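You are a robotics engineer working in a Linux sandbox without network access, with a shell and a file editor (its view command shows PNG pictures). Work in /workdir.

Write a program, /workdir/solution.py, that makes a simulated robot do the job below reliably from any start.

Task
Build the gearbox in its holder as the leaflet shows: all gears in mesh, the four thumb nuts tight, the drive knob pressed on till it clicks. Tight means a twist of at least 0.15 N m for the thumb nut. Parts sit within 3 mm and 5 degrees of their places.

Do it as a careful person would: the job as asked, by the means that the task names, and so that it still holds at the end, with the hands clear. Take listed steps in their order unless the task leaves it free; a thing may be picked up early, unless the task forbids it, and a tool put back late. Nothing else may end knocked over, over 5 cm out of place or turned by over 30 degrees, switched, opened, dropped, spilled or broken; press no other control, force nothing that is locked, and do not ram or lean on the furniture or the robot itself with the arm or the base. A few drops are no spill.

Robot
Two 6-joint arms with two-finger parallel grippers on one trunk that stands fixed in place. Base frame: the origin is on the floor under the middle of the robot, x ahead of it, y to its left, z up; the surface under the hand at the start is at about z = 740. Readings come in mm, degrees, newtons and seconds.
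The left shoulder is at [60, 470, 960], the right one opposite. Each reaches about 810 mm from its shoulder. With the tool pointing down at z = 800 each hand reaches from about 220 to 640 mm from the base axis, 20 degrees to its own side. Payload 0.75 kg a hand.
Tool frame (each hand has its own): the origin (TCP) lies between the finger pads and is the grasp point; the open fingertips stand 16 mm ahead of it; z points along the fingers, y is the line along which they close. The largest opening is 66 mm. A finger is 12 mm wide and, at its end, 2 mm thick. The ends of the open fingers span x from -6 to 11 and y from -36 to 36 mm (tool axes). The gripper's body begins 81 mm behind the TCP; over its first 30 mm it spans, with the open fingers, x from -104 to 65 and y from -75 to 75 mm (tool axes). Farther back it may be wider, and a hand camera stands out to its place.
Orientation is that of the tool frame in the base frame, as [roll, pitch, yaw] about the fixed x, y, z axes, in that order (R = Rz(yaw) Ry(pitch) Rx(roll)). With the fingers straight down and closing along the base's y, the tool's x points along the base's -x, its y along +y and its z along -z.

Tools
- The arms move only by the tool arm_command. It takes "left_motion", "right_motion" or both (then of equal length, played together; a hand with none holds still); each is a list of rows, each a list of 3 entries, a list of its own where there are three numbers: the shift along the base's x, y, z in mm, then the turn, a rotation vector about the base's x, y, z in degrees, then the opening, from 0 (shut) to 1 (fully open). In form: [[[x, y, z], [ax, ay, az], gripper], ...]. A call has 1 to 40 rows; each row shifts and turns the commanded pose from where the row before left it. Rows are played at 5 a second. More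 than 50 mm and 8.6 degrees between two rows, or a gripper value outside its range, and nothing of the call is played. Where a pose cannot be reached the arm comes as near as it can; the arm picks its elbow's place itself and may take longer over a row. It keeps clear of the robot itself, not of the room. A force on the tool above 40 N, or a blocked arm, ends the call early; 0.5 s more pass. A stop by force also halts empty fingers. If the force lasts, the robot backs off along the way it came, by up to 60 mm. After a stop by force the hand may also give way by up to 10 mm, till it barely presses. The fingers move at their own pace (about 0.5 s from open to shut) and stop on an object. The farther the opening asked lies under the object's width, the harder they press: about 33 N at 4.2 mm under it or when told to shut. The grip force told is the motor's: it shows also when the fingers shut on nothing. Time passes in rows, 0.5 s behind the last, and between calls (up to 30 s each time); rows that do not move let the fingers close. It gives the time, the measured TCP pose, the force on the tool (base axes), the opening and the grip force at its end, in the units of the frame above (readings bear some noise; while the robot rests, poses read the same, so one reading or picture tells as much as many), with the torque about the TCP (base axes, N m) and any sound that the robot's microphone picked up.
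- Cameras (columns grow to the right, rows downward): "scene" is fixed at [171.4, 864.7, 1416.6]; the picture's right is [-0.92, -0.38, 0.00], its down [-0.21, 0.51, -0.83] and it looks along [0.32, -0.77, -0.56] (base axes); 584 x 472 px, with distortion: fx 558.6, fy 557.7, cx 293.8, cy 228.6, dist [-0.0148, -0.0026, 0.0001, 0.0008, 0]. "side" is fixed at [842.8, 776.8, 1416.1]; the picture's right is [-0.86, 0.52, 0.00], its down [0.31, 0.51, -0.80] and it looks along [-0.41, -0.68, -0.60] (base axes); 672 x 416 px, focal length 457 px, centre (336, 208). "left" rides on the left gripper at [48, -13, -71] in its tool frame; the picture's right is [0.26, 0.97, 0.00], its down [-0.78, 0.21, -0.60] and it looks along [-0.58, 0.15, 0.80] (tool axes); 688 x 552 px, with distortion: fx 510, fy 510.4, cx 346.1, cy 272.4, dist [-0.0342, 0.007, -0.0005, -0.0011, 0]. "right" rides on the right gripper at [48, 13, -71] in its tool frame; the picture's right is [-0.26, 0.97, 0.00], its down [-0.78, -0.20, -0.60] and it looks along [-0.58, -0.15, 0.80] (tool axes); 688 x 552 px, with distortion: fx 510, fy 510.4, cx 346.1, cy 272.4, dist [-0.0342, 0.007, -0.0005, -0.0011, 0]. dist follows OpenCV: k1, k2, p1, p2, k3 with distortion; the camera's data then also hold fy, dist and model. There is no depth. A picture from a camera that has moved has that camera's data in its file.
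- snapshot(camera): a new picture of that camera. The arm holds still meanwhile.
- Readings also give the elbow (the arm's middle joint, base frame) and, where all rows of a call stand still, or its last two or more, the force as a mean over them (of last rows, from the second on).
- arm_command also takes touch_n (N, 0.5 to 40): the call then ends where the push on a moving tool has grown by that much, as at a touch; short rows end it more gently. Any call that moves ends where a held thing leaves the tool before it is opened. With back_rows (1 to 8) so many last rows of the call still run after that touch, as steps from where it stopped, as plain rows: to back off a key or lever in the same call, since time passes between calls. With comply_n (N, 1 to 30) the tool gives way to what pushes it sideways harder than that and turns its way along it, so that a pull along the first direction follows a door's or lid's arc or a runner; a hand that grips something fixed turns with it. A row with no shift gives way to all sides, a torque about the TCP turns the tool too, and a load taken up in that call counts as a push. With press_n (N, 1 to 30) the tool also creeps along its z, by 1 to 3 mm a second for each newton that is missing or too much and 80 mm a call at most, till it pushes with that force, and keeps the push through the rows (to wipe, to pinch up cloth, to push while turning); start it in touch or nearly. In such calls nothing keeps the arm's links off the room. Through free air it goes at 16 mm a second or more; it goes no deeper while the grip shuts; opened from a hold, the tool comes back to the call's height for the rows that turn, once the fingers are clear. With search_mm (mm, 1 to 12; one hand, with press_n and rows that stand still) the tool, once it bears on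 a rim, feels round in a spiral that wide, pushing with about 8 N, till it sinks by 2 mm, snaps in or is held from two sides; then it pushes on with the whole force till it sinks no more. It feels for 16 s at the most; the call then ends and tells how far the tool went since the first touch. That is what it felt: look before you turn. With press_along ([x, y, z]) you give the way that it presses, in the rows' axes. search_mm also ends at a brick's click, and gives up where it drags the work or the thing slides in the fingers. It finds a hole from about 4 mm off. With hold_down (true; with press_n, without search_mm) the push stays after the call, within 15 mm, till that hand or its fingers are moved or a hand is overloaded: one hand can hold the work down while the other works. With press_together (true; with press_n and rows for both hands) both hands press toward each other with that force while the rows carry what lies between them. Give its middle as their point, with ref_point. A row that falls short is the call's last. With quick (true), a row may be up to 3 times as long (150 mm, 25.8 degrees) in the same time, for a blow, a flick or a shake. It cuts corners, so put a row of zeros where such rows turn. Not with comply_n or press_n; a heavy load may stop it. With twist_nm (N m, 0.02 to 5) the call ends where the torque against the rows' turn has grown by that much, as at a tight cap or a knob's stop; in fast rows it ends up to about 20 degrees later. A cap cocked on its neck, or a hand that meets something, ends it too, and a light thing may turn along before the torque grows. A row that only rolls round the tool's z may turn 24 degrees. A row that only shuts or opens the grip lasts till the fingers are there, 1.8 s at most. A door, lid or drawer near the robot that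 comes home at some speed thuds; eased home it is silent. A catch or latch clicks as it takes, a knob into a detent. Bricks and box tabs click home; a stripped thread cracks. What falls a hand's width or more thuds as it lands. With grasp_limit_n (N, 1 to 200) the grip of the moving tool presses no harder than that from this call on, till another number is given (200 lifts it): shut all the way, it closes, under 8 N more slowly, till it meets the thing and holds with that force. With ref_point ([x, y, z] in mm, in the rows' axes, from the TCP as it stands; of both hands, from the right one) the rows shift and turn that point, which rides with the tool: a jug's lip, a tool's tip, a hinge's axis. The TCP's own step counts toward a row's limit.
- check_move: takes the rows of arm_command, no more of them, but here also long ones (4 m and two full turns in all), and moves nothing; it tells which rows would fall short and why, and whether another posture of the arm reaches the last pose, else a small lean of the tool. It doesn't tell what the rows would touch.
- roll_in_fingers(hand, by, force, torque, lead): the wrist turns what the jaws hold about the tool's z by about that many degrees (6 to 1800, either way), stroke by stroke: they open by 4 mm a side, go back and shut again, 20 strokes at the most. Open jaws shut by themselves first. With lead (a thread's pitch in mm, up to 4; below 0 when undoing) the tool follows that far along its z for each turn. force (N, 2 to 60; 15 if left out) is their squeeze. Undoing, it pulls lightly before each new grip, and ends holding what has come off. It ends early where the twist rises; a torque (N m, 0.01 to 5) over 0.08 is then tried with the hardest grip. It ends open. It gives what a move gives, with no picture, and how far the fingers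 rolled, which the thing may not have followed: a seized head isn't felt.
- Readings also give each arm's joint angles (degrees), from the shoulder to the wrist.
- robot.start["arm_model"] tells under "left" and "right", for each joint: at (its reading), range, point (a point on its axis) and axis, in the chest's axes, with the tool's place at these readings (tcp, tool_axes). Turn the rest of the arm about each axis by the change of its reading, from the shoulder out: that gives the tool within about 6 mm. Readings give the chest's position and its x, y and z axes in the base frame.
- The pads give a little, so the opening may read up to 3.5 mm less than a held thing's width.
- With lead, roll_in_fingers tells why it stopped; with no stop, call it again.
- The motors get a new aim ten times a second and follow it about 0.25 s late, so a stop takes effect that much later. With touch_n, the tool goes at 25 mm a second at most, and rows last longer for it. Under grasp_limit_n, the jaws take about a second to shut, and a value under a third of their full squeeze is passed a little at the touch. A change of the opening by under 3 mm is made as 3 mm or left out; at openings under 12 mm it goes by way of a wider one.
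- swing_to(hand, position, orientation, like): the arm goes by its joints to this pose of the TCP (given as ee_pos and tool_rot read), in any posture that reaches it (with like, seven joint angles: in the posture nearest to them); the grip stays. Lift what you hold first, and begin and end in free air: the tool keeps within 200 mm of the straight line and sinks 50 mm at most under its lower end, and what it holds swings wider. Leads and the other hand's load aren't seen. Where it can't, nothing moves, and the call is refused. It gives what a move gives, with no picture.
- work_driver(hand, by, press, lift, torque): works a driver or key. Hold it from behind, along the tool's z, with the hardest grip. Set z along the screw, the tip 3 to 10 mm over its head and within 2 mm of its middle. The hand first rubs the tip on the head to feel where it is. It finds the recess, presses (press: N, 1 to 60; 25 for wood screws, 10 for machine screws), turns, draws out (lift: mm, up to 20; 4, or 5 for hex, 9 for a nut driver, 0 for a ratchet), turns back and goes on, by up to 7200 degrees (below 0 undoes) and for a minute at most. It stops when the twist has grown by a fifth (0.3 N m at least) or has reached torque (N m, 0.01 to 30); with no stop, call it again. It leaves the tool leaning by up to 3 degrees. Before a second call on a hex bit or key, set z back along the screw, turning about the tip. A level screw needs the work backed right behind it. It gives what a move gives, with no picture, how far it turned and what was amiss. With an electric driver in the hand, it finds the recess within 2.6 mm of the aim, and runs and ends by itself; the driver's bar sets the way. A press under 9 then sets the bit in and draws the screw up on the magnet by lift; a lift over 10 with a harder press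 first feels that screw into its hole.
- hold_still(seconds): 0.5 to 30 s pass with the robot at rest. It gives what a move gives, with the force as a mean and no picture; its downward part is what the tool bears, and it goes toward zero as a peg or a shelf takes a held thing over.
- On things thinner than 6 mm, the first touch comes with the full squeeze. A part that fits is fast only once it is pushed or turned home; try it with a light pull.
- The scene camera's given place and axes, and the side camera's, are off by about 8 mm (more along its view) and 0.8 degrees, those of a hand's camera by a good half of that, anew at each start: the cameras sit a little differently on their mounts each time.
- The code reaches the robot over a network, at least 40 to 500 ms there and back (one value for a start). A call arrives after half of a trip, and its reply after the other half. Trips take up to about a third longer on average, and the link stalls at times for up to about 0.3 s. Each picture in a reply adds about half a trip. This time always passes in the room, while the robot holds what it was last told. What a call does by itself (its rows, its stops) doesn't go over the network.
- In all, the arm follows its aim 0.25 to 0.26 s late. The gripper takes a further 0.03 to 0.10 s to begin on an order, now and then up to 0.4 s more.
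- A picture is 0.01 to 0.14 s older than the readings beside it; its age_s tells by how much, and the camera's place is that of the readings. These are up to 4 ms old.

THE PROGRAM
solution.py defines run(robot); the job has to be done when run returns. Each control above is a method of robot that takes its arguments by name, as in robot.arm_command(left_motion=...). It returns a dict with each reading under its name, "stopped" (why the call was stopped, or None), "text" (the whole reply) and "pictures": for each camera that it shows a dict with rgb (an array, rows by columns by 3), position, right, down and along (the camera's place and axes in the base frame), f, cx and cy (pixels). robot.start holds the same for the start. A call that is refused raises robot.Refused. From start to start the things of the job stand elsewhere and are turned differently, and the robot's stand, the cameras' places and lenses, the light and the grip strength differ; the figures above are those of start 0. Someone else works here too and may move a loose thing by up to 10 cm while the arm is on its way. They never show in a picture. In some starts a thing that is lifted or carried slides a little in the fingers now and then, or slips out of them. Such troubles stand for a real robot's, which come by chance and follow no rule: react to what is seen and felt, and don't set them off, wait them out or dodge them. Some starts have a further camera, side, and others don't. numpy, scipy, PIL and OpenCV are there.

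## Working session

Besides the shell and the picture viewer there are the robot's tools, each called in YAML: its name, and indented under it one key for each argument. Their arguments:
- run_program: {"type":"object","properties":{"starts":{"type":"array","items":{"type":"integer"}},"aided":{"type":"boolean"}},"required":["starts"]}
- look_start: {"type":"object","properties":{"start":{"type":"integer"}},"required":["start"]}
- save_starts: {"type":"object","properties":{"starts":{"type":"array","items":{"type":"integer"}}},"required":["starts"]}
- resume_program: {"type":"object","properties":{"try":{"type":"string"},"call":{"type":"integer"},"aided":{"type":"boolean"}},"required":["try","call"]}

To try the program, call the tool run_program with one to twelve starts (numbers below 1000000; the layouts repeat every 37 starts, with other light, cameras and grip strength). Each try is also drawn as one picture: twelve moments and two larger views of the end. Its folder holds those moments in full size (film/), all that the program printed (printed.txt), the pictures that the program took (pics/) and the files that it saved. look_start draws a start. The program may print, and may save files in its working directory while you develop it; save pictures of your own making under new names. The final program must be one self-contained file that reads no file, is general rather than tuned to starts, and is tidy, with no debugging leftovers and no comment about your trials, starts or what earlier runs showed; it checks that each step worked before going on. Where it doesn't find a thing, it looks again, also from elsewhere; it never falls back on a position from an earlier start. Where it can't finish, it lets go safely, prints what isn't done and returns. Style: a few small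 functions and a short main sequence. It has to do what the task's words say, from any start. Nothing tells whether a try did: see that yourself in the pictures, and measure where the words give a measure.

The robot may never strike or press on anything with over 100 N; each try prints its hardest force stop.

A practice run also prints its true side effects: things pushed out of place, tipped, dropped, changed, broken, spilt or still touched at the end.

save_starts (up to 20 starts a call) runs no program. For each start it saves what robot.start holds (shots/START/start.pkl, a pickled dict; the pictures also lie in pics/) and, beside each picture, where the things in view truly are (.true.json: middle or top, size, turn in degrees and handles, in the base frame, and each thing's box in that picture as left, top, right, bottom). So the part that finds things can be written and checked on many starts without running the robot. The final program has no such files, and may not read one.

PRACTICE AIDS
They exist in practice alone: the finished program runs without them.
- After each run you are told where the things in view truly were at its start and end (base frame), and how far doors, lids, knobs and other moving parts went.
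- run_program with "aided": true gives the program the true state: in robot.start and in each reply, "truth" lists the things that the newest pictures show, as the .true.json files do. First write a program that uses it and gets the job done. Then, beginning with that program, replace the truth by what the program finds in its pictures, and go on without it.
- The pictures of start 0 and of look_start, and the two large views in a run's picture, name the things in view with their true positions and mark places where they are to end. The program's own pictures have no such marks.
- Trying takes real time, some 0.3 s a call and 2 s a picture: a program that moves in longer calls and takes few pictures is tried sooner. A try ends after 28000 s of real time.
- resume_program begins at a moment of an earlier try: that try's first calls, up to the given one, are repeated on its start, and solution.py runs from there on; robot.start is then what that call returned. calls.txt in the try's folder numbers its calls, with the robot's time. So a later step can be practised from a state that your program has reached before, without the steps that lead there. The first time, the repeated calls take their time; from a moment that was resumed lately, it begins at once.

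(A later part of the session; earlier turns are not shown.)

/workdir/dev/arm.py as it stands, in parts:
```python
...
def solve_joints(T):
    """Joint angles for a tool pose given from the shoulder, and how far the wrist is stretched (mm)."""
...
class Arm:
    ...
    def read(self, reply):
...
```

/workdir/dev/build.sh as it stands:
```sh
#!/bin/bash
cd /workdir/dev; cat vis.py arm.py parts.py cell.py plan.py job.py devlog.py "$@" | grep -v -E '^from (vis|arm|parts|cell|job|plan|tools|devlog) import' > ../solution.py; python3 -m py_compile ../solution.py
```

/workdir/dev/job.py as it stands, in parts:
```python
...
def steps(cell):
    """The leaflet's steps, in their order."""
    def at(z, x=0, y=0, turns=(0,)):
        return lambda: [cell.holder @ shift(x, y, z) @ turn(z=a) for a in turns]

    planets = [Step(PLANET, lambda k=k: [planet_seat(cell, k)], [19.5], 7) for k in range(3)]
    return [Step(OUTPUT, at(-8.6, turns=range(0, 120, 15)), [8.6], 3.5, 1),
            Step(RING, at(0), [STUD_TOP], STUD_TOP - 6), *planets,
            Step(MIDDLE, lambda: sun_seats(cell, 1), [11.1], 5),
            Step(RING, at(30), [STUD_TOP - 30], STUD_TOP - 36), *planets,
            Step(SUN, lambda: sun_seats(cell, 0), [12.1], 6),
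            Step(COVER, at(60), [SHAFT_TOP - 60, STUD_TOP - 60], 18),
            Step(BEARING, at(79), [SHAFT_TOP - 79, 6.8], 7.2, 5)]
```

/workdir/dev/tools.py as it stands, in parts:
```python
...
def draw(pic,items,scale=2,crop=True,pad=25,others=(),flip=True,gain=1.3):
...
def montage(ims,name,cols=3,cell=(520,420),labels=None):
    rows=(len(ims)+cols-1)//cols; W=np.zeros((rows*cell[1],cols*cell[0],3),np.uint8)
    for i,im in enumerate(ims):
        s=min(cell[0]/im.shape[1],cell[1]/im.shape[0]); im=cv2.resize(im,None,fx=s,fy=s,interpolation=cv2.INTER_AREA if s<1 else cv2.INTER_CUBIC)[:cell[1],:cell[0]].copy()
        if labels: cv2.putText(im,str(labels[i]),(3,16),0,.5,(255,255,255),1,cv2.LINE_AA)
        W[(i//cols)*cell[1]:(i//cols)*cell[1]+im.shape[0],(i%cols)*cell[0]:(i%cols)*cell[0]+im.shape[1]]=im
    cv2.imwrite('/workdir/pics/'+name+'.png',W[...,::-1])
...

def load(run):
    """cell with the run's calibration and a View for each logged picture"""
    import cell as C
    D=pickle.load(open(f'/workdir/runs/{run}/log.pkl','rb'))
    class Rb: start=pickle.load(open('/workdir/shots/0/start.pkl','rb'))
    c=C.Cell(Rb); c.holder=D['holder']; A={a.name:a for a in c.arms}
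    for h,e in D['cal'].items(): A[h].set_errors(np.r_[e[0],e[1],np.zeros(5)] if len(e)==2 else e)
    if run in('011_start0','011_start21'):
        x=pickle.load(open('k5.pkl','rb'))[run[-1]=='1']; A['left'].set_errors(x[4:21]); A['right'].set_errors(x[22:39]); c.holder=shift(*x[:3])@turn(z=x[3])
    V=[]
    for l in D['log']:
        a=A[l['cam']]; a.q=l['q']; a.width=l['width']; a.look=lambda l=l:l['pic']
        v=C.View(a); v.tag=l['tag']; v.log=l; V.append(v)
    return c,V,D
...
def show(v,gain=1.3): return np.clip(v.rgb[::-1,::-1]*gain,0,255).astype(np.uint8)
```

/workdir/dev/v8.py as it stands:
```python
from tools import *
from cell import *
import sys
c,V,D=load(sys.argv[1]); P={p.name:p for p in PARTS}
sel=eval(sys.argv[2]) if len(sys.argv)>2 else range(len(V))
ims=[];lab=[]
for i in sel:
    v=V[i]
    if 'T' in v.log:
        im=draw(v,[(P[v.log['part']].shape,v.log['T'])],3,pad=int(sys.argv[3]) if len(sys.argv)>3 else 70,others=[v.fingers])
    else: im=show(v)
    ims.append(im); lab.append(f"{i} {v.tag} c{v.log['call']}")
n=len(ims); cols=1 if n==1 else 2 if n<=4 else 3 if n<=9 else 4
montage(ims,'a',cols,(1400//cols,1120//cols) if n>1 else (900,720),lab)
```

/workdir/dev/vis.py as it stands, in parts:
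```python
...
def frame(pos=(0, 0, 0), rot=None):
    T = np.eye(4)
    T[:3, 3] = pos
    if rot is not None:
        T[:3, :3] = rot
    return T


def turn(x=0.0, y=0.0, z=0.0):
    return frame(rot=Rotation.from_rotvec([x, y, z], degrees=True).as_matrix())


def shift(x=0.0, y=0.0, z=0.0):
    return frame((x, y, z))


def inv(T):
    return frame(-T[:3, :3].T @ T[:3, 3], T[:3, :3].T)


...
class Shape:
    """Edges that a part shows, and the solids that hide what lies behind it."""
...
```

```bash
cd /workdir; grep step runs/018_start6/printed.txt | cut -c1-110
```

```text
  step [ 0.74  0.3   0.27  0.33  0.69 -0.3 ] [ 0.7   1.89 -0.01  0.06  0.99 -0.51] [5.5, 6.1, 1.8] [-0.17, 0.1
  step [ 0.84  0.6   0.47  0.53  0.89 -0.1 ] [ 0.76  1.89  0.19  0.67  1.4  -0.54] [-5.1, -4.6, -0.5] [0.1, -0
  step [0.94 0.9  0.67 0.73 1.09 0.1 ] [1.05 1.91 0.57 0.56 1.24 0.38] [4.1, 3.3, 1.3] [-0.15, 0.17, 0.01]
  step [1.04 1.2  0.87 0.93 1.29 0.3 ] [1.09 1.95 0.66 0.68 1.41 0.46] [2.0, 2.9, 1.1] [-0.01, -0.05, 0.05]
  step [1.14 1.5  1.07 1.13 1.49 0.5 ] [1.11 1.96 1.41 1.01 1.39 0.41] [-3.1, -3.4, 1.6] [0.07, -0.14, 0.05]
  step [1.24 1.8  1.27 1.33 1.69 0.7 ] [1.17 2.07 1.41 1.28 1.9  0.45] [-4.1, -5.5, 1.3] [0.09, -0.15, 0.02]
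  step [1.34 2.1  1.47 1.53 1.89 0.9 ] [1.31 2.36 1.52 1.39 1.98 0.87] [0.6, 0.6, 3.4] [-0.02, 0.01, 0.05]
  step [1.44 2.4  1.67 1.73 2.09 1.1 ] [1.45 2.92 1.56 1.5  2.45 1.  ] [-3.8, -5.5, 0.2] [0.12, -0.18, 0.05]
  step [1.54 2.7  1.87 1.93 2.29 1.3 ] [1.48 3.34 1.58 2.11 2.63 0.97] [-5.1, -5.1, 1.2] [0.12, -0.16, -0.02]
  step [1.44 2.4  1.67 1.73 2.09 1.1 ] [1.51 3.41 1.55 1.9  2.75 1.06] [-3.7, -4.3, 1.2] [-0.11, 0.05, 0.0]
  step [1.34 2.1  1.47 1.53 1.89 0.9 ] [1.5  3.43 1.51 1.8  2.65 1.08] [-4.2, -4.2, 0.8] [-0.07, 0.13, -0.02]
  step [1.24 1.8  1.27 1.33 1.69 0.7 ] [1.33 3.4  1.39 1.57 2.28 0.44] [-1.7, -0.5, -0.7] [-0.15, 0.12, -0.02]
  step [1.14 1.5  1.07 1.13 1.49 0.5 ] [1.21 3.38 1.29 1.49 2.26 0.37] [-4.5, -3.4, -1.1] [-0.08, 0.1, -0.02]
  step [1.04 1.2  0.87 0.93 1.29 0.3 ] [1.18 3.35 1.3  0.93 1.58 0.38] [4.3, 4.3, -1.2] [-0.21, 0.11, 0.01]
  step [0.94 0.9  0.67 0.73 1.09 0.1 ] [1.1  3.35 1.29 0.78 1.26 0.35] [3.3, 3.6, -2.3] [-0.12, 0.19, 0.03]
  step [ 0.84  0.6   0.47  0.53  0.89 -0.1 ] [ 0.94  3.33  0.79  0.69  1.44 -0.32] [-1.9, -2.4, -2.6] [0.12, -
  step [ 0.68  0.3   0.71  0.48 -0.09  0.57] [ 0.54  1.51  0.92  0.51 -0.29  0.31] [2.8, -2.1, 0.3] [-0.15, -0
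  step [0.78 0.6  0.91 0.68 0.11 0.77] [0.56 1.46 1.01 0.77 0.14 0.78] [-2.8, 1.9, -0.1] [-0.15, -0.16, 0.02]
  step [0.88 0.9  1.11 0.88 0.31 0.97] [0.54 1.49 0.99 1.   0.22 0.73] [0.6, -1.5, 2.0] [-0.06, 0.03, 0.01]
  step [0.98 1.2  1.31 1.08 0.51 1.17] [0.76 1.5  1.48 0.97 0.21 1.05] [0.8, -0.4, 2.0] [0.02, 0.06, 0.02]
  step [1.08 1.5  1.51 1.28 0.71 1.37] [0.81 1.68 1.7  1.31 0.39 1.16] [0.5, -0.9, 3.1] [-0.05, -0.06, 0.03]
  step [1.18 1.8  1.71 1.48 0.91 1.57] [0.94 2.19 1.77 1.36 0.91 1.32] [-1.5, 0.8, 0.1] [-0.13, -0.06, 0.05]
  step [1.28 2.1  1.91 1.68 1.11 1.77] [1.05 2.46 1.97 1.71 0.89 1.37] [-0.5, 0.0, 1.3] [-0.09, -0.12, 0.02]
  step [1.38 2.4  2.11 1.88 1.31 1.97] [1.2  2.89 2.13 1.91 1.34 1.92] [-2.1, 1.4, 1.0] [-0.14, -0.14, 0.05]
  step [1.48 2.7  2.31 2.08 1.51 2.17] [1.35 2.96 2.55 1.92 1.28 2.04] [1.8, -1.8, 2.9] [0.12, 0.19, 0.0]
  step [1.38 2.4  2.11 1.88 1.31 1.97] [1.35 2.99 2.6  1.97 1.21 2.03] [-0.3, 0.2, 1.7] [0.06, 0.16, 0.05]
  step [1.28 2.1  1.91 1.68 1.11 1.77] [1.32 2.95 2.5  1.75 1.27 1.75] [-6.6, 4.1, -0.3] [0.01, -0.14, -0.03]
  step [1.18 1.8  1.71 1.48 0.91 1.57] [1.3  3.   2.29 1.43 1.04 1.64] [-1.7, 1.9, -0.3] [0.13, 0.09, 0.02]
  step [1.08 1.5  1.51 1.28 0.71 1.37] [1.2  2.99 2.2  1.32 0.95 1.46] [-3.7, 3.0, -1.7] [0.17, 0.13, -0.02]
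  step [0.98 1.2  1.31 1.08 0.51 1.17] [1.02 3.   1.98 1.31 0.75 1.17] [-2.4, 2.5, -2.0] [0.07, 0.13, 0.03]
  step [0.88 0.9  1.11 0.88 0.31 0.97] [0.98 2.99 1.9  1.07 0.52 1.14] [-1.6, 2.2, -2.9] [0.12, 0.05, -0.04]
  step [0.78 0.6  0.91 0.68 0.11 0.77] [0.75 2.99 1.51 0.92 0.34 0.45] [-1.8, 1.8, -3.4] [0.05, 0.05, -0.03]
```

```bash
cd /workdir/dev; sed -i 's/Step(BEARING, at(79), \[SHAFT_TOP - 79, 6.8\], 7.2, 5)/Step(BEARING, at(79), [SHAFT_TOP - 79], 8, 5)/' job.py; ./build.sh exp16.py
```

```text
(no output)
```

resume_program:
  try: "017_start12"
  call: 545

```text
start 12: the program crashed; ended at 1255 s after 255 calls; force stops 0; side effects: none; picture: runs/020_start12/film.png
truly, at the start (base frame, mm): output carrier middle [513.0, 438.0, 763.0], turned -53.0 degrees; middle carrier middle [548.0, 226.0, 764.0], turned 138.0 degrees; sun gear middle [678.0, 280.0, 766.0], turned -107.0 degrees; ring gear middle [352.0, 479.0, 755.0], turned 152.0 degrees; planet gear middle [542.0, -325.0, 750.0], turned -76.0 degrees; planet gear middle [400.0, 21.0, 750.0], turned 87.0 degrees; planet gear middle [333.0, -300.0, 750.0], turned -127.0 degrees; ring gear middle [422.0, 289.0, 755.0], turned 165.0 degrees; planet gear middle [375.0, -128.0, 750.0], turned 165.0 degrees; planet gear middle [349.0, 156.0, 750.0], turned -109.0 degrees; planet gear middle [345.0, -8.0, 750.0], turned -174.0 degrees; gearbox cover middle [524.0, -72.0, 753.0], turned -86.0 degrees; ball bearing middle [466.0, -243.0, 759.0], turned -107.0 degrees; thumb nut middle [608.0, 0.0, 747.0], turned 124.0 degrees; thumb nut middle [320.0, 356.0, 747.0], turned 56.0 degrees; thumb nut middle [318.0, 59.0, 747.0], turned 105.0 degrees
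truly, at the end (base frame, mm): ring gear middle [531.0, 95.0, 805.0], turned 90.0 degrees; ring gear middle [530.0, 92.0, 775.0], turned 179.0 degrees; gearbox cover middle [531.0, 98.0, 834.0], turned -91.0 degrees; thumb nut middle [608.0, 0.0, 747.0], turned 124.0 degrees; thumb nut middle [496.0, 134.0, 840.0], turned -164.0 degrees; thumb nut middle [416.0, -51.0, 747.0], turned 19.0 degrees; drive knob middle [531.0, 100.0, 860.0], turned 26.0 degrees; gearbox base middle [530.0, 94.0, 797.0], turned -91.0 degrees; peg board middle [465.0, -243.0, 751.0], turned -107.0 degrees; leaflet middle [837.0, 73.0, 873.0], turned -85.0 degrees
.0 [ 1.76 -0.54  8.71 -0.16  0.12  0.37] F 6.9  {'shake': 1}
   sink 6.0 [ 3.07 -0.37  7.82 -0.56 -0.48  0.37] F 14.3 g 
   sink 3.0 [ 1.97 -0.63  7.92 -0.44 -0.37  0.14] F 5.8 g {'shake': 1}
  press 6 [-0.31 -1.15 94.82 -0.42 -0.46  9.77] [-3.8, 3.4, 7.2] 46.6
  press 12 [-0.21 -1.16 94.71 -0.42 -0.46  9.82] [1.2, 0.3, 12.0] 46.6
  press 18 [ 0.21 -1.02 94.4  -0.51 -0.49  9.84] [3.3, -2.4, 18.4] 46.6
  press 24 [ 1.28 -0.05 92.82 -0.52 -0.67  9.93] [-1.8, 2.1, 22.9] 47.0
  press 29 [ 1.4  -0.21 91.32 -0.64 -0.79  9.88] [3.1, -1.6, 27.2] 47.0
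  ease [ 1.52 -0.86 92.2  -0.9  -0.82  9.93] 4.5
  [pic 37 call 792 t 1246]
  in hand [-0.1   0.01  2.87 -2.41 -0.9  -0.14] share 0.80 7 width 47.0
   move [-0.03  0.61 -0.33 -0.05  0.39 -0.14] [-1. -1.  0. -0.  1. -1.] [-2.77  0.43 -7.19] F 0.3
  [pic 38 call 796 t 1250]
  see drive knob [  7.61  -0.49   2.21  -0.13  -0.24 -12.66] share 0.17 seen 1.00
  see drive knob [ 2.37  1.53 10.76 -0.98  0.4  -2.31] share 0.69 seen 1.00
== setback 5: call 796 t 1250 cpu 15 real 1364
  grip left merit -5.3 lean 15 swing -4 [529.78 103.47 851.96]
   move [-0.1  -0.5   0.68 -0.06 -0.1   0.03] [ 1.  1. -1. -1. -1.  1.] [-1.45  1.43  1.6 ] F -1.4
  [pic 39 call 798 t 1253]
  see drive knob [-0.27 -0.08  0.35 -0.03 -0.01  1.41] share 0.58 seen 0.42
drive knob: it is not where it was
== setback 6: call 798 t 1253 cpu 15 real 1368
   move [ 0.01  0.52 -0.62  0.04  0.32 -0.03] [-1. -1.  1. -0.  1. -1.] [ 1.12 -0.09 -1.72] F 0.0
  [pic 40 call 800 t 1255]
  see drive knob [  7.55  -0.36   2.1   -0.26  -0.22 -11.76] share 0.15 seen 1.00
  see drive knob [ 2.2   1.5  10.27 -1.16  0.39 -1.87] share 0.64 seen 1.00
== setback 7: call 800 t 1255 cpu 16 real 1373
Traceback (most recent call last):
  File "solution.py", line 1560, in run
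    install(c, Step(KNOB, lambda: [shift(*c.core.pose[:2, 3], PLATE + 87)], [12.7], 10.5, 0, press_knob))
    ~~~~~~~^^^^^^^^^^^^^^^^^^^^^^^^^^^^^^^^^^^^^^^^^^^^^^^^^^^^^^^^^^^^^^^^^^^^^^^^^^^^^^^^^^^^^^^^^^^^^^
  File "solution.py", line 1392, in install
    budget(cell)  # dev
    ~~~~~~^^^^^^
  File "solution.py", line 1466, in budget
    if SETBACKS[0] > SETBACKS[1]: raise Unfinished('dev budget')
                                  ^^^^^^^^^^^^^^^^^^^^^^^^^^^^^^
<run_path>.Unfinished: dev budget
```

```bash
cd /workdir; grep -v -E '^   move' runs/020_start12/printed.txt | cut -c1-190 | head -230
```

```text
  [pic 0 call 548 t 776]
  casing [-0.48  0.09  0.16  0.19 -0.15 -0.04] share 0.76
  core [ 0.77  0.01  0.01 -0.    0.01  0.  ] [-0.28  1.64 47.66 -0.    0.01 -4.89] share 0.86
  grip right merit -3.4 lean 0 swing 3 [ 467.87 -241.52  755.95]
  [pic 1 call 552 t 785]
  see ball bearing [ 0.05 -0.   -0.16  0.   -0.    3.27] share 0.82 seen 1.00
   line [1.35 0.2 ] [ 0.16 -0.26  0.02] h 5.9 F 2.7
   line [-1.05  0.5 ] [-0.07  0.3  -0.01] h 5.7 F -0.7
   line [ 0.51 -0.38] [ 0.14 -0.03 -0.17] h 5.9 F -0.8
  at pick [-0.03  0.58 -1.36  0.02 -0.05 -0.18] F 1.8
  [pic 2 call 560 t 795]
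  in hand [-0.12  0.24  0.08  0.86  0.33 -0.15] share 0.93 0 width 20.4
   sink 6.0 [-0.52 -1.06  6.26 -0.04  0.17  0.08] F 2.9 g 
   sink 6.0 [ 0.76 -0.14  1.53  0.14 -0.18  0.17] F 1.9 g 
   sink 2.5 [ 0.48 -0.2  -0.37  0.13 -0.15  0.17] F 2.6 g 
  grip left merit -6.8 lean 15 swing 1 [321.52   0.06 740.  ]
  [pic 3 call 571 t 818]
  see ball bearing [ 0.31  0.3  -0.13 -0.01 -0.    0.7 ] share 0.95 seen 0.75
   line [-0.54 -0.01] [ 0.31  0.08 -0.04] h 9.4 F 1.6
  at pick [-1.63  0.03 -0.77  0.08 -0.71 -0.07] F 2.4
  [pic 4 call 577 t 826]
  in hand [ 0.17 -0.17  0.04 -0.13 -0.11  0.16] share 1.00 0 width 20.4
  [pic 5 call 580 t 830]
  in hand [-0.06 -0.01  0.07  0.07  0.13  0.08] share 0.97 0 width 20.4
  casing [-0.81  0.15  0.48  0.03 -0.01 -0.1 ] share 0.77
  core [-0.    0.16  0.01  0.    0.01  0.06] [-0.26  1.81 47.66  0.    0.01 -4.83] share 0.83
   line [0.54 0.03] [-0.01 -0.07 -0.23] h 6.3 F -0.1
   line [-1.3   0.08] [0.24 0.38 0.17] h 6.9 F 0.3
   line [0.68 0.33] [ 0.01 -0.14 -0.17] h 7.0 F -1.6
   line [-1.53 -1.16] [0.25 0.43 0.  ] h 7.2 F -0.6
   line [0.6  0.84] [ 0.03 -0.12  0.22] h 7.5 F -2.3
   line [-1.17 -0.52] [0.26 0.21 0.04] h 8.0 F 0.8
   line [0.6  1.19] [ 0.09 -0.24  0.23] h 7.8 F -0.8
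   line [-1.35 -0.61] [0.33 0.05 0.07] h 9.6 F 0.5
   sink 8.6 [ 0.94 -1.13 19.83 -0.41  0.15 -0.14] F 1.5  
   sink 3.1 [ 0.77 -0.2  13.16  0.11  0.49 -0.12] F -1.7  
   sink 6.0 [ 0.08  0.86  6.87  0.08  0.45 -0.07] F 2.9 g 
   sink 2.5 [-0.62  0.57  3.63  0.24 -0.03 -0.13] F 2.5 g 
  [pic 6 call 596 t 850]
  see ball bearing [-0.01  0.16 -0.33 -0.18 -0.1  -2.31] share 0.95 seen 0.71
  casing [-0.72  0.03  0.25  0.04 -0.2  -0.05] share 0.76
  core [ 0.42 -1.11  0.    0.    0.    0.  ] [ 0.06  0.67 47.66  0.    0.   -4.83] share 0.82
== ball bearing 1: call 596 t 850 cpu 3 real 148
  grip left merit -5.1 lean 0 swing -2 [317.49  60.75 740.17]
  [pic 7 call 598 t 854]
  see thumb nut [ 0.13 -0.79  0.15 -0.    0.03 -0.13] share 0.93 seen 1.00
   line [-0.54 -0.69] [-0.15 -0.08 -0.18] h 8.1 F 2.1
  at pick [-1.83  0.83 -1.15 -0.02 -0.3  -0.08] F 3.5
  [pic 8 call 604 t 862]
  in hand [ 0.01 -0.11 -0.46  0.24  1.45  0.28] share 0.77 7 width 20.4
  [pic 9 call 607 t 870]
  in hand [ 0.17 -0.04 -0.19  0.5  -0.08  0.03] share 0.79 7 width 20.4
  casing [-0.73  0.87  0.34 -0.01 -0.18 -0.15] share 0.77
  core [0. 0. 0. 0. 0. 0.] [ 0.06  0.67 47.65 -0.    0.   -4.83] share 0.00
   line [ 0.56 -1.16] [-0.14 -0.05  0.05] h 7.6 F 0.2
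   line [-0.6   0.79] [0.04 0.19 0.31] h 7.7 F -1.8
   line [ 0.8 -0.1] [-0.09 -0.17 -0.28] h 7.7 F -0.6
   line [-0.65 -0.08] [0.15 0.11 0.12] h 8.0 F 0.5
   sink 7.0 [-0.21  0.09  4.15  0.1   0.2  -0.1 ] F 1.8  
   sink 4.5 [ 0.17  0.74  0.05  0.21 -0.19 -0.12] F 0.8  
   sink 2.5 [ 0.1   0.8   0.05  0.21 -0.18 -0.12] F 4.1  
   sink 2.5 [ 0.1   0.8  -0.05  0.21 -0.19 -0.12] F 6.3  
  foot 82.17069798729995
  turned 230 [ 1.78  0.89 -1.39 -0.27  0.17 -0.17] z 91.6 w 20.4 33.1 [9.8, -6.7, 4.8] [0.08 0.21 0.02] tz 0.02 t 886.6
  foot 81.50998847811024
  [pic 10 call 617 t 887]
  in hand [-0.17  0.04  0.07  0.06  1.69  0.08] share 0.84 7 width 20.4
  foot 81.59644522328108
  [pic 11 call 621 t 895]
  see thumb nut [-0.09 -0.73  0.36 -0.36  0.12  1.15] share 0.91 seen 1.00
  casing [ 0.22 -0.09  0.17 -0.04 -0.03 -0.18] share 0.75
  core [-0.43  0.02 -0.    0.   -0.   -0.  ] [-0.37  0.73 47.65  0.   -0.   -4.83] share 0.71
== thumb nut 1: call 621 t 895 cpu 5 real 258
  strokes left -3.668081246104622 0 23
  [pic 12 call 624 t 902]
  see thumb nut [ 0.31  1.15 -0.51  0.11 -0.46  0.05] share 0.85 seen 1.00
  nut at [  0.39  -0.27  -0.51  -0.32  -0.44 -98.74]
  before [-0.95  1.24  1.45 -0.35 -0.06 -0.3 ]
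  turned 220 [-0.28 -0.46 -0.2   0.2  -0.07 -0.09] z 89.1 w 21.1 13.2 [9.1, -7.2, -0.5] [0.16 0.15 0.04] tz 0.04 t 910.7
  [pic 13 call 630 t 922]
  see thumb nut [ 0.55 -0.03 -0.66  0.09 -0.42  1.05] share 0.87 seen 1.00
  nut at [  0.28  -0.81  -1.17  -0.29  -0.39 -97.69]
  before [-1.67 -0.38 -2.59 -0.08 -0.02 -0.1 ]
  turned 220 [-0.13 -0.01 -0.14 -0.13  0.09 -0.41] z 92.9 w 20.7 13.0 [11.3, -9.2, 0.1] [0.06 0.16 0.02] tz 0.02 t 931.1
  [pic 14 call 636 t 942]
  see thumb nut [-0.56 -0.15 -0.45  0.06 -0.51  0.32] share 0.88 seen 1.00
  nut at [  0.2   -0.23  -1.61  -0.39  -0.43 -97.37]
  before [-1.89 -0.41 -2.32 -0.15  0.13 -0.35]
  turned 220 [ 0.66 -0.01 -0.34  0.03  0.01 -0.19] z 90.2 w 21.1 12.5 [10.3, -9.0, -2.4] [0.21 0.21 0.04] tz 0.04 t 951.2
  [pic 15 call 642 t 963]
  see thumb nut [-0.45  0.02 -0.76  0.09 -0.46  0.15] share 0.88 seen 1.00
  nut at [  0.28   0.22  -2.37  -0.33  -0.42 -97.22]
  before [-2.62 -0.51 -2.39 -0.22  0.07 -0.11]
  turned 220 [ 0.53  0.27 -0.58 -0.14  0.05 -0.14] z 91.2 w 21.5 12.4 [10.4, -9.2, -2.1] [0.26 0.12 0.03] tz 0.03 t 971.3
  [pic 16 call 648 t 983]
  see thumb nut [ 0.24 -0.03 -0.6  -0.05 -0.56  0.96] share 0.85 seen 1.00
  nut at [  0.22  -0.01  -2.97  -0.51  -0.37 -96.26]
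  before [-2.43 -1.39 -1.59 -0.02  0.01  0.09]
  turned 220 [ 0.12  1.01  0.06 -0.04 -0.06  0.06] z 88.9 w 20.7 12.4 [10.3, -9.1, -0.2] [0.29 0.18 0.04] tz 0.04 t 991.4
  before [-2.44 -2.15 -2.27  0.11  0.31  0.45]
  turned 220 [ 0.14  1.39  0.55  0.17 -0.    0.24] z 88.9 w 20.7 16.3 [11.3, -10.2, -1.4] [0.04 0.09 0.04] tz 0.04 t 1011.5
  [pic 17 call 659 t 1023]
  see thumb nut [ 0.09 -0.52 -1.15 -0.17 -0.55 -2.96] share 0.86 seen 1.00
  nut at [ -0.31  -0.05  -4.12  -0.59  -0.28 -99.22]
  before [-2.59 -1.88 -3.73  0.    0.12  0.33]
  turned 220 [ 0.67  1.05  1.3   0.02 -0.1   0.39] z 91.3 w 21.1 12.5 [13.2, -10.7, -3.9] [0.12 0.09 0.01] tz 0.01 t 1031.5
  before [-3.12 -2.02 -2.33  0.06  0.19  0.35]
  turned 220 [0.71 0.68 0.97 0.16 0.04 0.1 ] z 89.5 w 21.1 12.1 [6.4, -6.4, -6.0] [-0.16 -0.07  0.05] tz 0.05 t 1051.4
  [pic 18 call 670 t 1062]
  see thumb nut [ 0.24 -0.07 -0.44  0.1  -0.33 -3.92] share 0.79 seen 1.00
  nut at [  -0.42   -0.28   -4.55   -0.22   -0.33 -103.14]
  before [-3.69 -1.66 -3.15  0.02  0.22  0.24]
  turned 220 [ 0.85  1.7   0.48 -0.08 -0.11  0.3 ] z 89.7 w 20.7 12.5 [10.7, -10.8, -1.9] [0.13 0.13 0.11] tz 0.11 t 1071.5
  before [-4.05 -2.49 -3.45  0.18  0.41  0.64]
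  !! 677 ['stopped in row 10 (left hand): the held thing left the tool; the commanded pose is now the measured one'] ['pictures']
the left arm was stopped: stopped in row 10 (left hand): the held thing left the tool; the commanded pose is now the measured one
  grip left merit -9.6 lean 35 swing -5 [416.96 -49.39 740.  ]
  [pic 19 call 681 t 1095]
  see thumb nut [-0.55  1.36 -0.06 -0.   -0.    0.14] share 1.00 seen 0.12
thumb nut: it is not where it was
== setback 1: call 681 t 1095 cpu 8 real 851
  [pic 20 call 684 t 1099]
  grip left merit -9.6 lean 35 swing -5 [416.45 -48.23 740.21]
  [pic 21 call 687 t 1104]
  see thumb nut [ 0.03  0.15 -0.05 -0.   -0.   -0.09] share 1.00 seen 0.12
thumb nut: it is not where it was
== setback 2: call 687 t 1104 cpu 10 real 867
  [pic 22 call 690 t 1109]
  grip left merit -9.6 lean 35 swing -5 [416.43 -48.41 740.11]
  [pic 23 call 693 t 1114]
  see thumb nut [0. 0. 0. 0. 0. 0.] share 0.00 seen 0.00
thumb nut: it is not where it was
== setback 3: call 693 t 1114 cpu 11 real 883
  [pic 24 call 696 t 1118]
the thumb nut would not go in
  [pic 25 call 699 t 1121]
  casing [-0.41 -0.16  0.82 -0.05 -0.1   0.26] share 0.66
  core [-0.55  0.04 -0.   -0.   -0.    0.  ] [-0.91  0.82 47.65 -0.   -0.   -4.83] share 0.79
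  grip right merit -14.5 lean 50 swing 15 [618.65 -71.34 739.89]
  [pic 26 call 703 t 1131]
  see drive knob [-0.16 -0.2  -0.08  0.   -0.    0.07] share 1.00 seen 0.16
   line [-1.    0.82] [ 0.03 -0.13  0.32] h 6.1 F 5.3
   line [-0.13  1.13] [-0.21 -0.78  0.29] h 5.4 F -0.7
   line [ 0.26 -0.3 ] [ 0.19 -0.64 -0.06] h 4.9 F 0.0
  at pick [ 2.11 -0.55  1.07 -0.12  0.91  0.55] F 4.4
  [pic 27 call 711 t 1142]
  in hand [ 0.93  0.21  0.78 -0.15 -0.18 -0.48] share 0.93 0 width 46.6
  [pic 28 call 714 t 1146]
  in hand [-0.05  0.04  0.03  0.06 -0.07 -0.04] share 0.96 0 width 46.6
  casing [ 0.77 -0.05  0.94 -0.05 -0.12  1.44] share 0.46
  core [-1.52 -1.8  -0.02  0.01 -0.01  0.05] [-2.58 -0.85 47.63  0.01 -0.01 -4.78] share 0.92
   line [-1.71  0.13] [-0.54  0.16  0.09] h 8.3 F -2.5
   line [0.42 1.56] [-0.04 -0.41  0.03] h 7.1 F -0.6
   line [-0.06 -1.56] [-0.13 -0.29 -0.05] h 8.3 F -2.0
   line [-0.58  0.93] [-0.06 -0.39  0.23] h 11.1 F -1.5
   line [ 1.09 -1.34] [ 0.41 -0.99  0.05] h 11.9 F -0.7
   line [-0.56  1.2 ] [ 0.31 -0.35  0.23] h 8.5 F 0.6
   line [ 0.6  -1.96] [ 0.55 -0.75 -0.12] h 7.8 F -2.8
   line [-0.83  1.18] [ 0.37 -0.67  0.28] h 11.8 F -0.1
   sink 10.8 [ 1.09  0.37 15.16  0.11  0.7  -0.18] F 2.3  
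   sink 4.5 [ 0.93  0.88 13.87  0.27  0.74 -0.12] F 2.4  
   sink 4.5 [ 0.74  1.07 11.09  0.34  0.68 -0.06] F 2.8  
   sink 2.5 [ 0.32  0.97  7.24  0.19  0.92 -0.06] F 1.8  
   sink 6.0 [ 1.79  1.74  2.99  0.35 -0.23 -0.05] F 6.8 g 
   sink 3.0 [ 2.27  1.72  2.76  0.71 -0.42 -0.44] F 7.2 g 
   sink 3.0 [ 1.68  1.27  3.11  0.48 -0.18 -0.3 ] F 7.0 g {'shake': 1}
  press 6 [-0.06  0.8  91.1   0.2  -0.11 10.57] [-11.2, -11.5, 6.1] 46.6
  press 12 [-0.48  0.33 90.84 -0.22 -0.05 10.8 ] [-4.7, -5.2, 8.0] 46.6
  press 18 [-0.87 -0.45 90.37 -0.87  0.01 10.93] [-8.1, -8.5, 13.6] 46.6
  !! 733 ['heard: snap'] ['heard', 'pictures']
  press 24 [-1.83 -1.73 89.04 -1.86  0.02 11.27] [-7.2, -5.9, 17.6] 46.6
  press 29 [-2.12 -3.23 88.56 -2.96 -0.41 11.67] [-3.7, -3.7, 23.3] 46.6
  ease [-2.06 -2.31 89.   -2.8  -0.49 11.82] -1.2
  [pic 29 call 736 t 1172]
  in hand [ 0.37  0.14  1.42  1.52 -3.37  0.45] share 0.81 7 width 46.6
  [pic 30 call 740 t 1177]
  see drive knob [  6.35   3.35   0.88   0.73  -0.62 -16.85] share 0.15 seen 1.00
  see drive knob [-0.88 -0.81  4.82 -0.05  0.22  1.33] share 0.97 seen 1.00
== setback 4: call 740 t 1177 cpu 13 real 1038
  grip left merit -5.3 lean 15 swing 2 [527.03 100.57 846.02]
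  [pic 31 call 744 t 1187]
  see drive knob [ 1.66  1.98  0.01 -0.07  0.01  2.21] share 0.83 seen 0.58
   line [1.43 0.16] [-0.2  -0.24  0.13] h 2.4 F 2.2
   line [-0.72  0.37] [0.15 0.16 0.12] h 11.0 F -1.8
  at pick [-0.13 -0.75  1.87  0.21 -0.3   0.1 ] F 0.6
  [pic 32 call 751 t 1196]
  in hand [ 1.83 -0.09 -1.33 -0.06 -0.5  -0.6 ] share 0.86 0 width 46.6
  [pic 33 call 753 t 1198]
  in hand [-0.01 -0.02  0.01  0.01  0.    0.4 ] share 0.88 0 width 46.6
  casing [0. 0. 0. 0. 0. 0.] share 0.21
  core [0. 0. 0. 0. 0. 0.] [-2.58 -0.85 47.65  0.   -0.   -4.78] share 0.00
   line [3.86 0.05] [-0.82 -0.89 -0.3 ] h 6.3 F -5.6
   line [ 1.69 -1.48] [ 0.01 -0.17 -0.08] h 1.5 F -0.4
   line [ 0.39 -0.26] [0.33 0.21 0.12] h 3.3 F -5.1
   sink 2.3 [-0.39  0.49 13.36 -0.53 -0.3  -0.13] F 1.5  
   sink 4.5 [-0.41  0.41 11.35 -0.65 -0.31 -0.17] F 6.2  
   sink 3.0 [ 0.85 -0.56 11.12 -0.96 -0.37 -0.22] F 4.8  {'shake': 1}
  stuck at 11.1
  [pic 34 call 760 t 1206]
  in hand [-0.01  0.   -0.01 -0.06  0.22 -0.36] share 0.88 0 width 46.6
  casing [0. 0. 0. 0. 0. 0.] share 0.20
  core [-0.  0. -0.  0.  0.  0.] [-2.58 -0.85 47.65  0.   -0.   -4.78] share 0.00
   line [1.52 0.08] [-0.71 -1.02  0.38] h 5.9 F -4.2
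   line [1.13 0.15] [-0.06  0.07  0.01] h 2.7 F -4.2
   line [-0.52 -0.3 ] [0.16 0.54 0.01] h 3.8 F -8.1
   sink 2.8 [ 0.74 -0.33 12.21 -0.31 -0.54 -0.01] F 1.7  
   sink 3.5 [ 0.61 -0.42 11.11 -0.28 -0.51 -0.02] F 4.4  
   sink 2.5 [ 0.9  -0.59 11.01 -0.33 -0.56 -0.01] F 5.7  
   sink 3.0 [ 1.81 -1.72 11.1  -0.65 -0.76 -0.14] F 7.6  {'shake': 1}
  stuck at 11.1
  [pic 35 call 768 t 1216]
  in hand [ 0.01  0.01  0.   -0.01  0.12 -0.43] share 0.89 0 width 46.6
  casing [0. 0. 0. 0. 0. 0.] share 0.17
  core [0. 0. 0. 0. 0. 0.] [-2.58 -0.85 47.65  0.    0.   -4.78] share 0.00
   line [0.03 0.11] [-0.82 -0.92  0.52] h 6.0 F -5.4
   line [1.   0.47] [ 0.22 -0.15 -0.15] h 2.7 F -4.3
   line [-0.52 -1.67] [0.61 0.29 0.06] h 4.3 F -6.8
   line [ 1.28 -0.24] [ 0.54 -0.05 -0.03] h 2.7 F -3.1
   line [-0.62 -0.3 ] [ 0.92  0.49 -0.06] h 4.7 F -6.0
   sink 3.7 [ 0.45 -0.81 13.64 -1.3  -0.45  0.1 ] F 2.0  
   sink 4.5 [ 0.24 -0.43 11.13 -1.14 -0.3   0.11] F 2.5  
   sink 2.5 [ 0.98 -1.15 11.33 -1.34 -0.45  0.12] F 5.9  
   sink 3.0 [ 1.98 -2.03 11.13 -1.34 -0.5  -0.02] F 7.2  {'shake': 1}
  stuck at 11.1
  [pic 36 call 778 t 1229]
  in hand [-0.09 -0.01  0.06 -0.04  0.47 -1.67] share 0.88 0 width 46.6
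  casing [0. 0. 0. 0. 0. 0.] share 0.18
  core [-0.  0.  0.  0.  0.  0.] [-2.58 -0.85 47.65 -0.    0.   -4.78] share 0.00
   line [-0.67  0.06] [-1.03 -1.63  1.59] h 5.7 F -5.8
   line [1.02 0.19] [-0.12 -0.33  0.28] h 2.9 F -5.2
```

View /workdir/runs/020_start12/film.png

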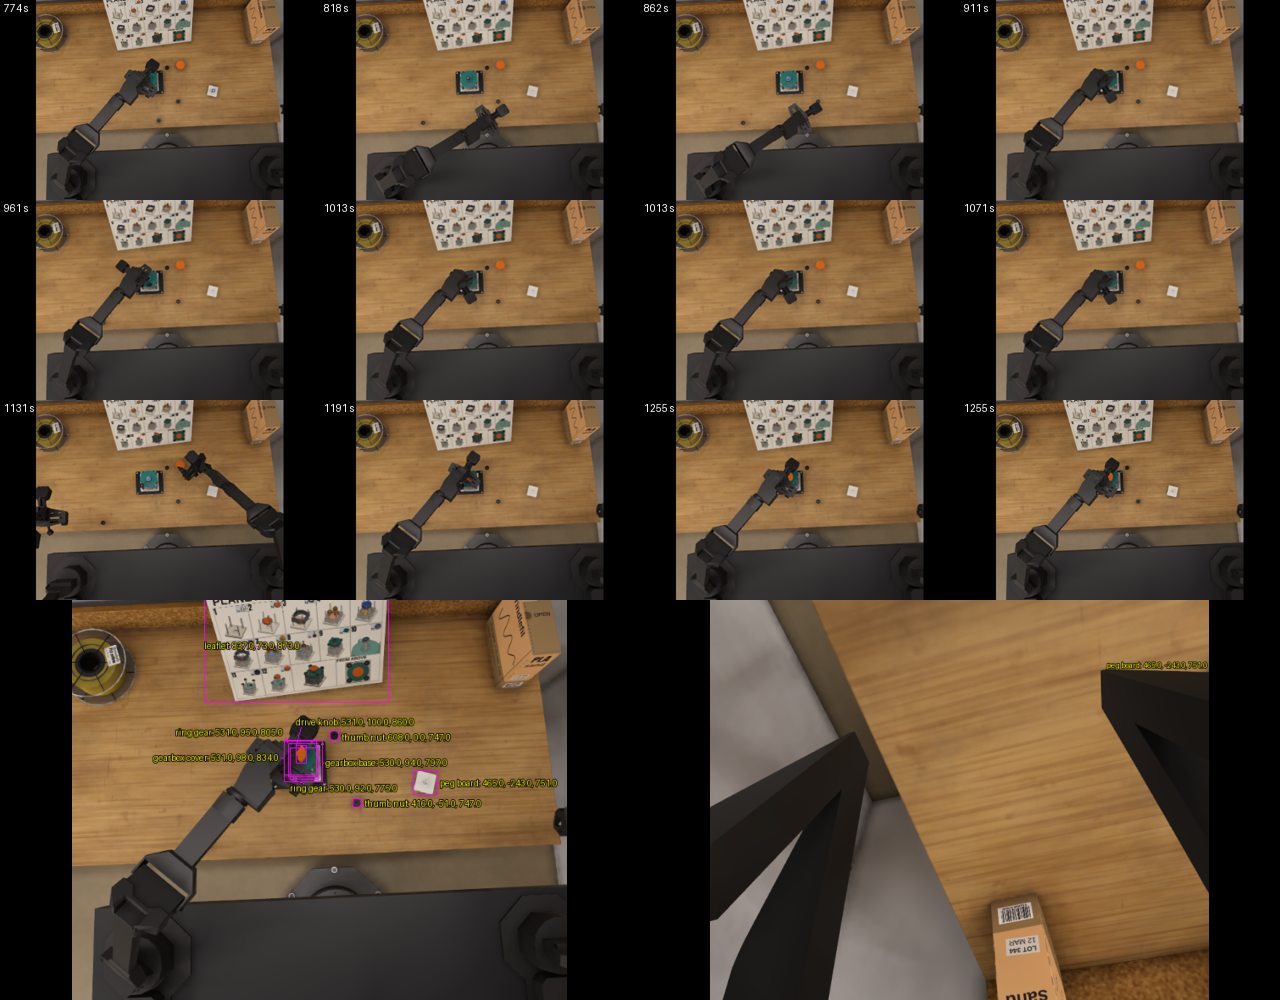

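```bash
cd /workdir/dev; python3 - <<'E'
t=open('tools.py').read()
t=t.replace("a=A[l['cam']]; a.q=l['q'];","""if l['pic']['rgb'].ndim<3: l['pic']['rgb']=cv2.imdecode(l['pic']['rgb'],1)
        a=A[l['cam']]; a.q=l['q'];""")
t=t.replace("def load(run):","def load(run,sel=None):").replace("    for l in D['log']:\n","    for i,l in enumerate(D['log']):\n        if sel is not None and i not in sel: V.append(None); continue\n")
t+='''
def shape_of(d):
    s=Shape(); s.__dict__.update(d); return s
def calls(run):
    """per call: hand, aims (true command, joints) of its rows, q before, q after, reply, options"""
    import cell as C
    c,_,D=load(run,[]); A={a.name:a for a in c.arms}; cmd={}; out=[]; last={}
    for n,k,kw,r in D['trace']:
        if k=='swing_to':
            h=kw['hand']; cmd[h]=frame(kw['position'],Rotation.from_euler('xyz',kw['orientation'],degrees=True).as_matrix()); rows=[[[0,0,0],[0,0,0],0]]
        elif k=='arm_command': h='left' if 'left_motion' in kw else 'right'; rows=kw[h+'_motion']
        else: continue
        a=A[h]; aims=[]
        if h in cmd:
            for p,w,g in rows:
                cmd[h]=frame(cmd[h][:3,3]+p,(turn(*w)@cmd[h])[:3,:3]); aims.append(C.solve_joints(inv(shift(*a.shoulder))@cmd[h])[0])
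        a.read(r)
        if aims: out.append(dict(n=n,hand=h,kind=k,aims=np.array(aims),q0=last.get(h,a.q),q=a.q,r=r,kw=kw,arm=a))
        last[h]=a.q
        if r['stopped']: cmd.pop(h,None)
    return out
'''
open('tools.py','w').write(t)
open('v8.py','w').write('''from tools import *
from cell import *
import sys
sel=list(eval(sys.argv[2])); c,V,D=load(sys.argv[1],sel)
ims=[];lab=[]; pad=int(sys.argv[3]) if len(sys.argv)>3 else 70
for i in sel:
    v=V[i]; F=[(shape_of(s),T) for s,T in v.log.get('fits',[])]
    if len(sys.argv)>4: F=F[:int(sys.argv[4])]
    ims.append(draw(v,F,3,pad=pad,others=[v.fingers]) if F else show(v)); lab.append(f"{i} {v.tag} c{v.log['call']}")
n=len(ims); cols=1 if n==1 else 2 if n<=4 else 3 if n<=9 else 4
montage(ims,'a',cols,(1400//cols,1120//cols) if n>1 else (900,720),lab)
''')
E
python3 v8.py 020_start12 "[19,26,18,28,30,38]" 400; grep -E '^   move' ../runs/020_start12/printed.txt | cut -c1-150
```

```text
   move [ 0.1   0.03  0.42  0.09 -0.33  0.2 ] [ 0. -0. -1. -0.  1.  0.] [-0.52 -1.24 -2.41] F -4.3
   move [ 0.15 -0.24  0.36  0.1  -0.18  0.09] [ 1. -1.  1. -0.  1.  1.] [-1.19 -1.06 -0.71] F 0.9
   move [ 0.27  0.09  0.28  0.15 -0.24 -0.15] [-0.  1.  1. -0. -1.  0.] [-0.98 -1.01 -1.96] F 2.9
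   move [-0.15 -0.11  0.37 -0.08 -0.28  0.13] [ 0.  1. -0.  0. -1. -0.] [ 1.8  -0.08  1.2 ] F 2.7
   move [-0.19 -0.12 -0.05  0.01  0.4   0.13] [ 0. -1. -0.  0.  1. -0.] [-0.72 -0.24  1.24] F -5.3
   move [ 0.27 -0.13  0.22 -0.04 -0.36  0.24] [-0.  1.  1. -1. -1.  1.] [ 0.39 -0.83  0.24] F 2.4
   move [-0.17  0.   -0.43  0.03  0.18 -0.04] [-1. -1.  1.  1.  1. -1.] [1.26 0.7  2.17] F 1.1
   move [-0.42 -0.14  0.19 -0.16 -0.2   0.08] [ 0.  1.  1.  1. -1. -1.] [-0.01  2.55  0.51] F 2.9
   move [-0.03  0.32  0.21  0.13  0.46 -0.07] [ 0.  1. -0. -0. -1.  0.] [-1.78 -0.   -1.95] F 1.6
   move [ 0.16  0.19  0.07  0.04 -0.12 -0.17] [-0. -1. -0. -0.  1.  0.] [-1.09  0.31 -1.8 ] F -5.6
   move [-0.05  0.38 -0.92 -0.    0.87  0.07] [ 1.  1. -1. -1.  1.  1.] [0.93 0.32 0.66] F -1.0
   move [ 0.01  0.06 -0.24 -0.02  0.08  0.24] [ 0. -0.  1. -0. -1.  1.] [ 0.7  -0.41  0.54] F -0.1
   move [ 0.11 -0.44  0.73 -0.21 -0.41  0.06] [-1. -1.  1.  1.  1. -1.] [-1.31 -0.31  0.36] F -0.7
   move [-0.21  0.03 -0.1   0.01 -0.29  0.08] [ 0.  1.  1.  0. -1. -0.] [1.53 0.02 0.18] F 2.5
   move [ 0.09 -0.04  0.34 -0.01 -0.34  0.11] [-0.  1. -0.  0. -1. -0.] [-0.88  0.73 -1.08] F 2.1
   move [ 0.18  0.47  0.02  0.08  0.25 -0.25] [-0. -1. -0. -0.  1.  0.] [-2.33 -0.   -4.09] F -5.2
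   move [-0.18  0.14 -0.33 -0.05 -0.18 -0.15] [ 1.  1.  1.  0. -1. -1.] [-2.11  1.35  0.39] F 2.9
   move [-0.09  0.09 -0.06 -0.08 -0.1   0.04] [-0. -1.  1.  0. -1. -0.] [-1.23  0.12 -0.56] F 0.2
   move [ 0.13  0.06  0.07 -0.2  -0.23  0.16] [-1. -1.  1.  1. -1. -1.] [ 0.44 -0.39 -0.86] F 0.2
   move [-0.09  0.13 -0.7   0.09  0.42  0.04] [ 1.  1.  1.  0. -1. -1.] [-0.75  1.3   2.37] F 2.8
   move [-0.12 -0.03 -0.32  0.17  0.05 -0.07] [-0.  1.  1.  0. -1.  0.] [-0.91  1.21  1.97] F 2.3
   move [-0.23 -0.22  0.23  0.68 -0.3  -0.71] [ 0.  1.  1. -1. -1.  1.] [ 0.84 -0.1   1.13] F 2.2
   move [-0.19 -0.32  0.12 -0.09 -0.25 -0.02] [ 0.  1.  1.  0. -1. -1.] [0.7  0.72 2.33] F 2.2
   move [-0.   -0.49  0.42  0.24  0.2  -0.21] [ 1.  1.  1. -1. -1.  1.] [-0.12 -0.09  2.78] F 2.4
   move [-0.22  0.18 -0.5  -0.05  0.42 -0.01] [ 0.  1.  1.  0. -1. -1.] [0.7  0.84 0.85] F 2.0
   move [-0.02  0.08  0.13 -0.1  -0.24  0.17] [ 1.  1.  1. -1. -1.  1.] [-0.83  0.29 -0.89] F 2.2
   move [-0.29 -0.   -0.15 -0.05 -0.05 -0.04] [ 0.  1.  1.  0. -1. -1.] [0.8  1.54 0.75] F 2.8
   move [ 0.08 -0.22  0.7  -0.01 -0.48 -0.1 ] [ 1.  0. -1. -0.  1.  1.] [-1.02 -0.73 -1.62] F -1.9
   move [ 0.49 -0.53  0.58 -0.05 -0.17  0.47] [ 1. -1.  1. -0.  1.  1.] [-2.44 -2.15 -0.4 ] F 0.6
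   move [ 0.21 -0.05  0.15  1.25 -0.02 -1.24] [-0.  1. -0.  1. -1. -1.] [ 0.54 -0.91  0.08] F 4.4
   move [-0.18 -0.22  0.38  1.32  0.07 -1.58] [ 0.  1. -0.  1. -1. -1.] [ 0.46 -0.96  0.91] F 5.3
   move [-0.18 -0.06  0.35  1.07 -0.06 -1.23] [ 0. -1.  1. -1.  1.  1.] [-1.16 -0.86  0.  ] F -8.1
   move [ 0.06 -0.35  1.04  0.28 -0.48 -0.37] [ 1.  1. -1. -1.  1.  1.] [-2.6  -1.15 -0.41] F 0.4
   move [ 0.05 -0.09  0.08 -0.59  0.58  0.41] [-0. -0.  1.  1. -1. -1.] [-1.89 -0.59  0.34] F -2.5
   move [-0.15 -0.14  0.42  0.18 -0.17 -0.17] [ 1. -1.  1. -1.  1.  1.] [-1.18  1.2  -0.54] F -1.2
   move [-0.37  0.02 -0.17  0.07 -0.08 -0.34] [-1. -1.  1.  1.  1. -1.] [1.05 1.53 0.77] F 1.3
   move [-0.07  0.35 -0.76  0.07  0.37 -0.1 ] [-1.  1. -1.  1.  1. -1.] [1.55 0.56 0.23] F -1.1
   move [-0.17 -0.35 -0.13  0.   -0.29 -0.14] [ 0.  0.  1.  0. -1. -0.] [ 3.18 -0.1   3.9 ] F 2.2
   move [ 0.18 -0.88 -0.15 -0.    0.21 -0.14] [-0. -1. -1. -0.  1.  0.] [3.45 0.12 9.29] F -8.0
   move [ 0.01 -0.22 -0.89  0.01  0.45 -0.2 ] [ 0. -0.  0. -1. -0.  1.] [ 4.36 -0.15  6.28] F -5.6
   move [ 0.02 -0.4  -0.67  0.05  0.62  0.08] [-0.  0. -1.  0.  1. -0.] [ 3.17 -0.36  7.04] F -4.2
   move [-0.14 -0.43 -0.58 -0.01  0.52 -0.1 ] [ 0.  0. -1. -0.  1.  0.] [ 3.14 -0.39  6.92] F -5.4
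   move [-0.07 -0.97  0.42  0.24 -0.38 -0.08] [-0.  0. -1.  0.  1. -0.] [ 2.69 -0.06  7.44] F -5.8
   move [-0.03  0.61 -0.33 -0.05  0.39 -0.14] [-1. -1.  0. -0.  1. -1.] [-2.77  0.43 -7.19] F 0.3
   move [-0.1  -0.5   0.68 -0.06 -0.1   0.03] [ 1.  1. -1. -1. -1.  1.] [-1.45  1.43  1.6 ] F -1.4
   move [ 0.01  0.52 -0.62  0.04  0.32 -0.03] [-1. -1.  1. -0.  1. -1.] [ 1.12 -0.09 -1.72] F 0.0
```

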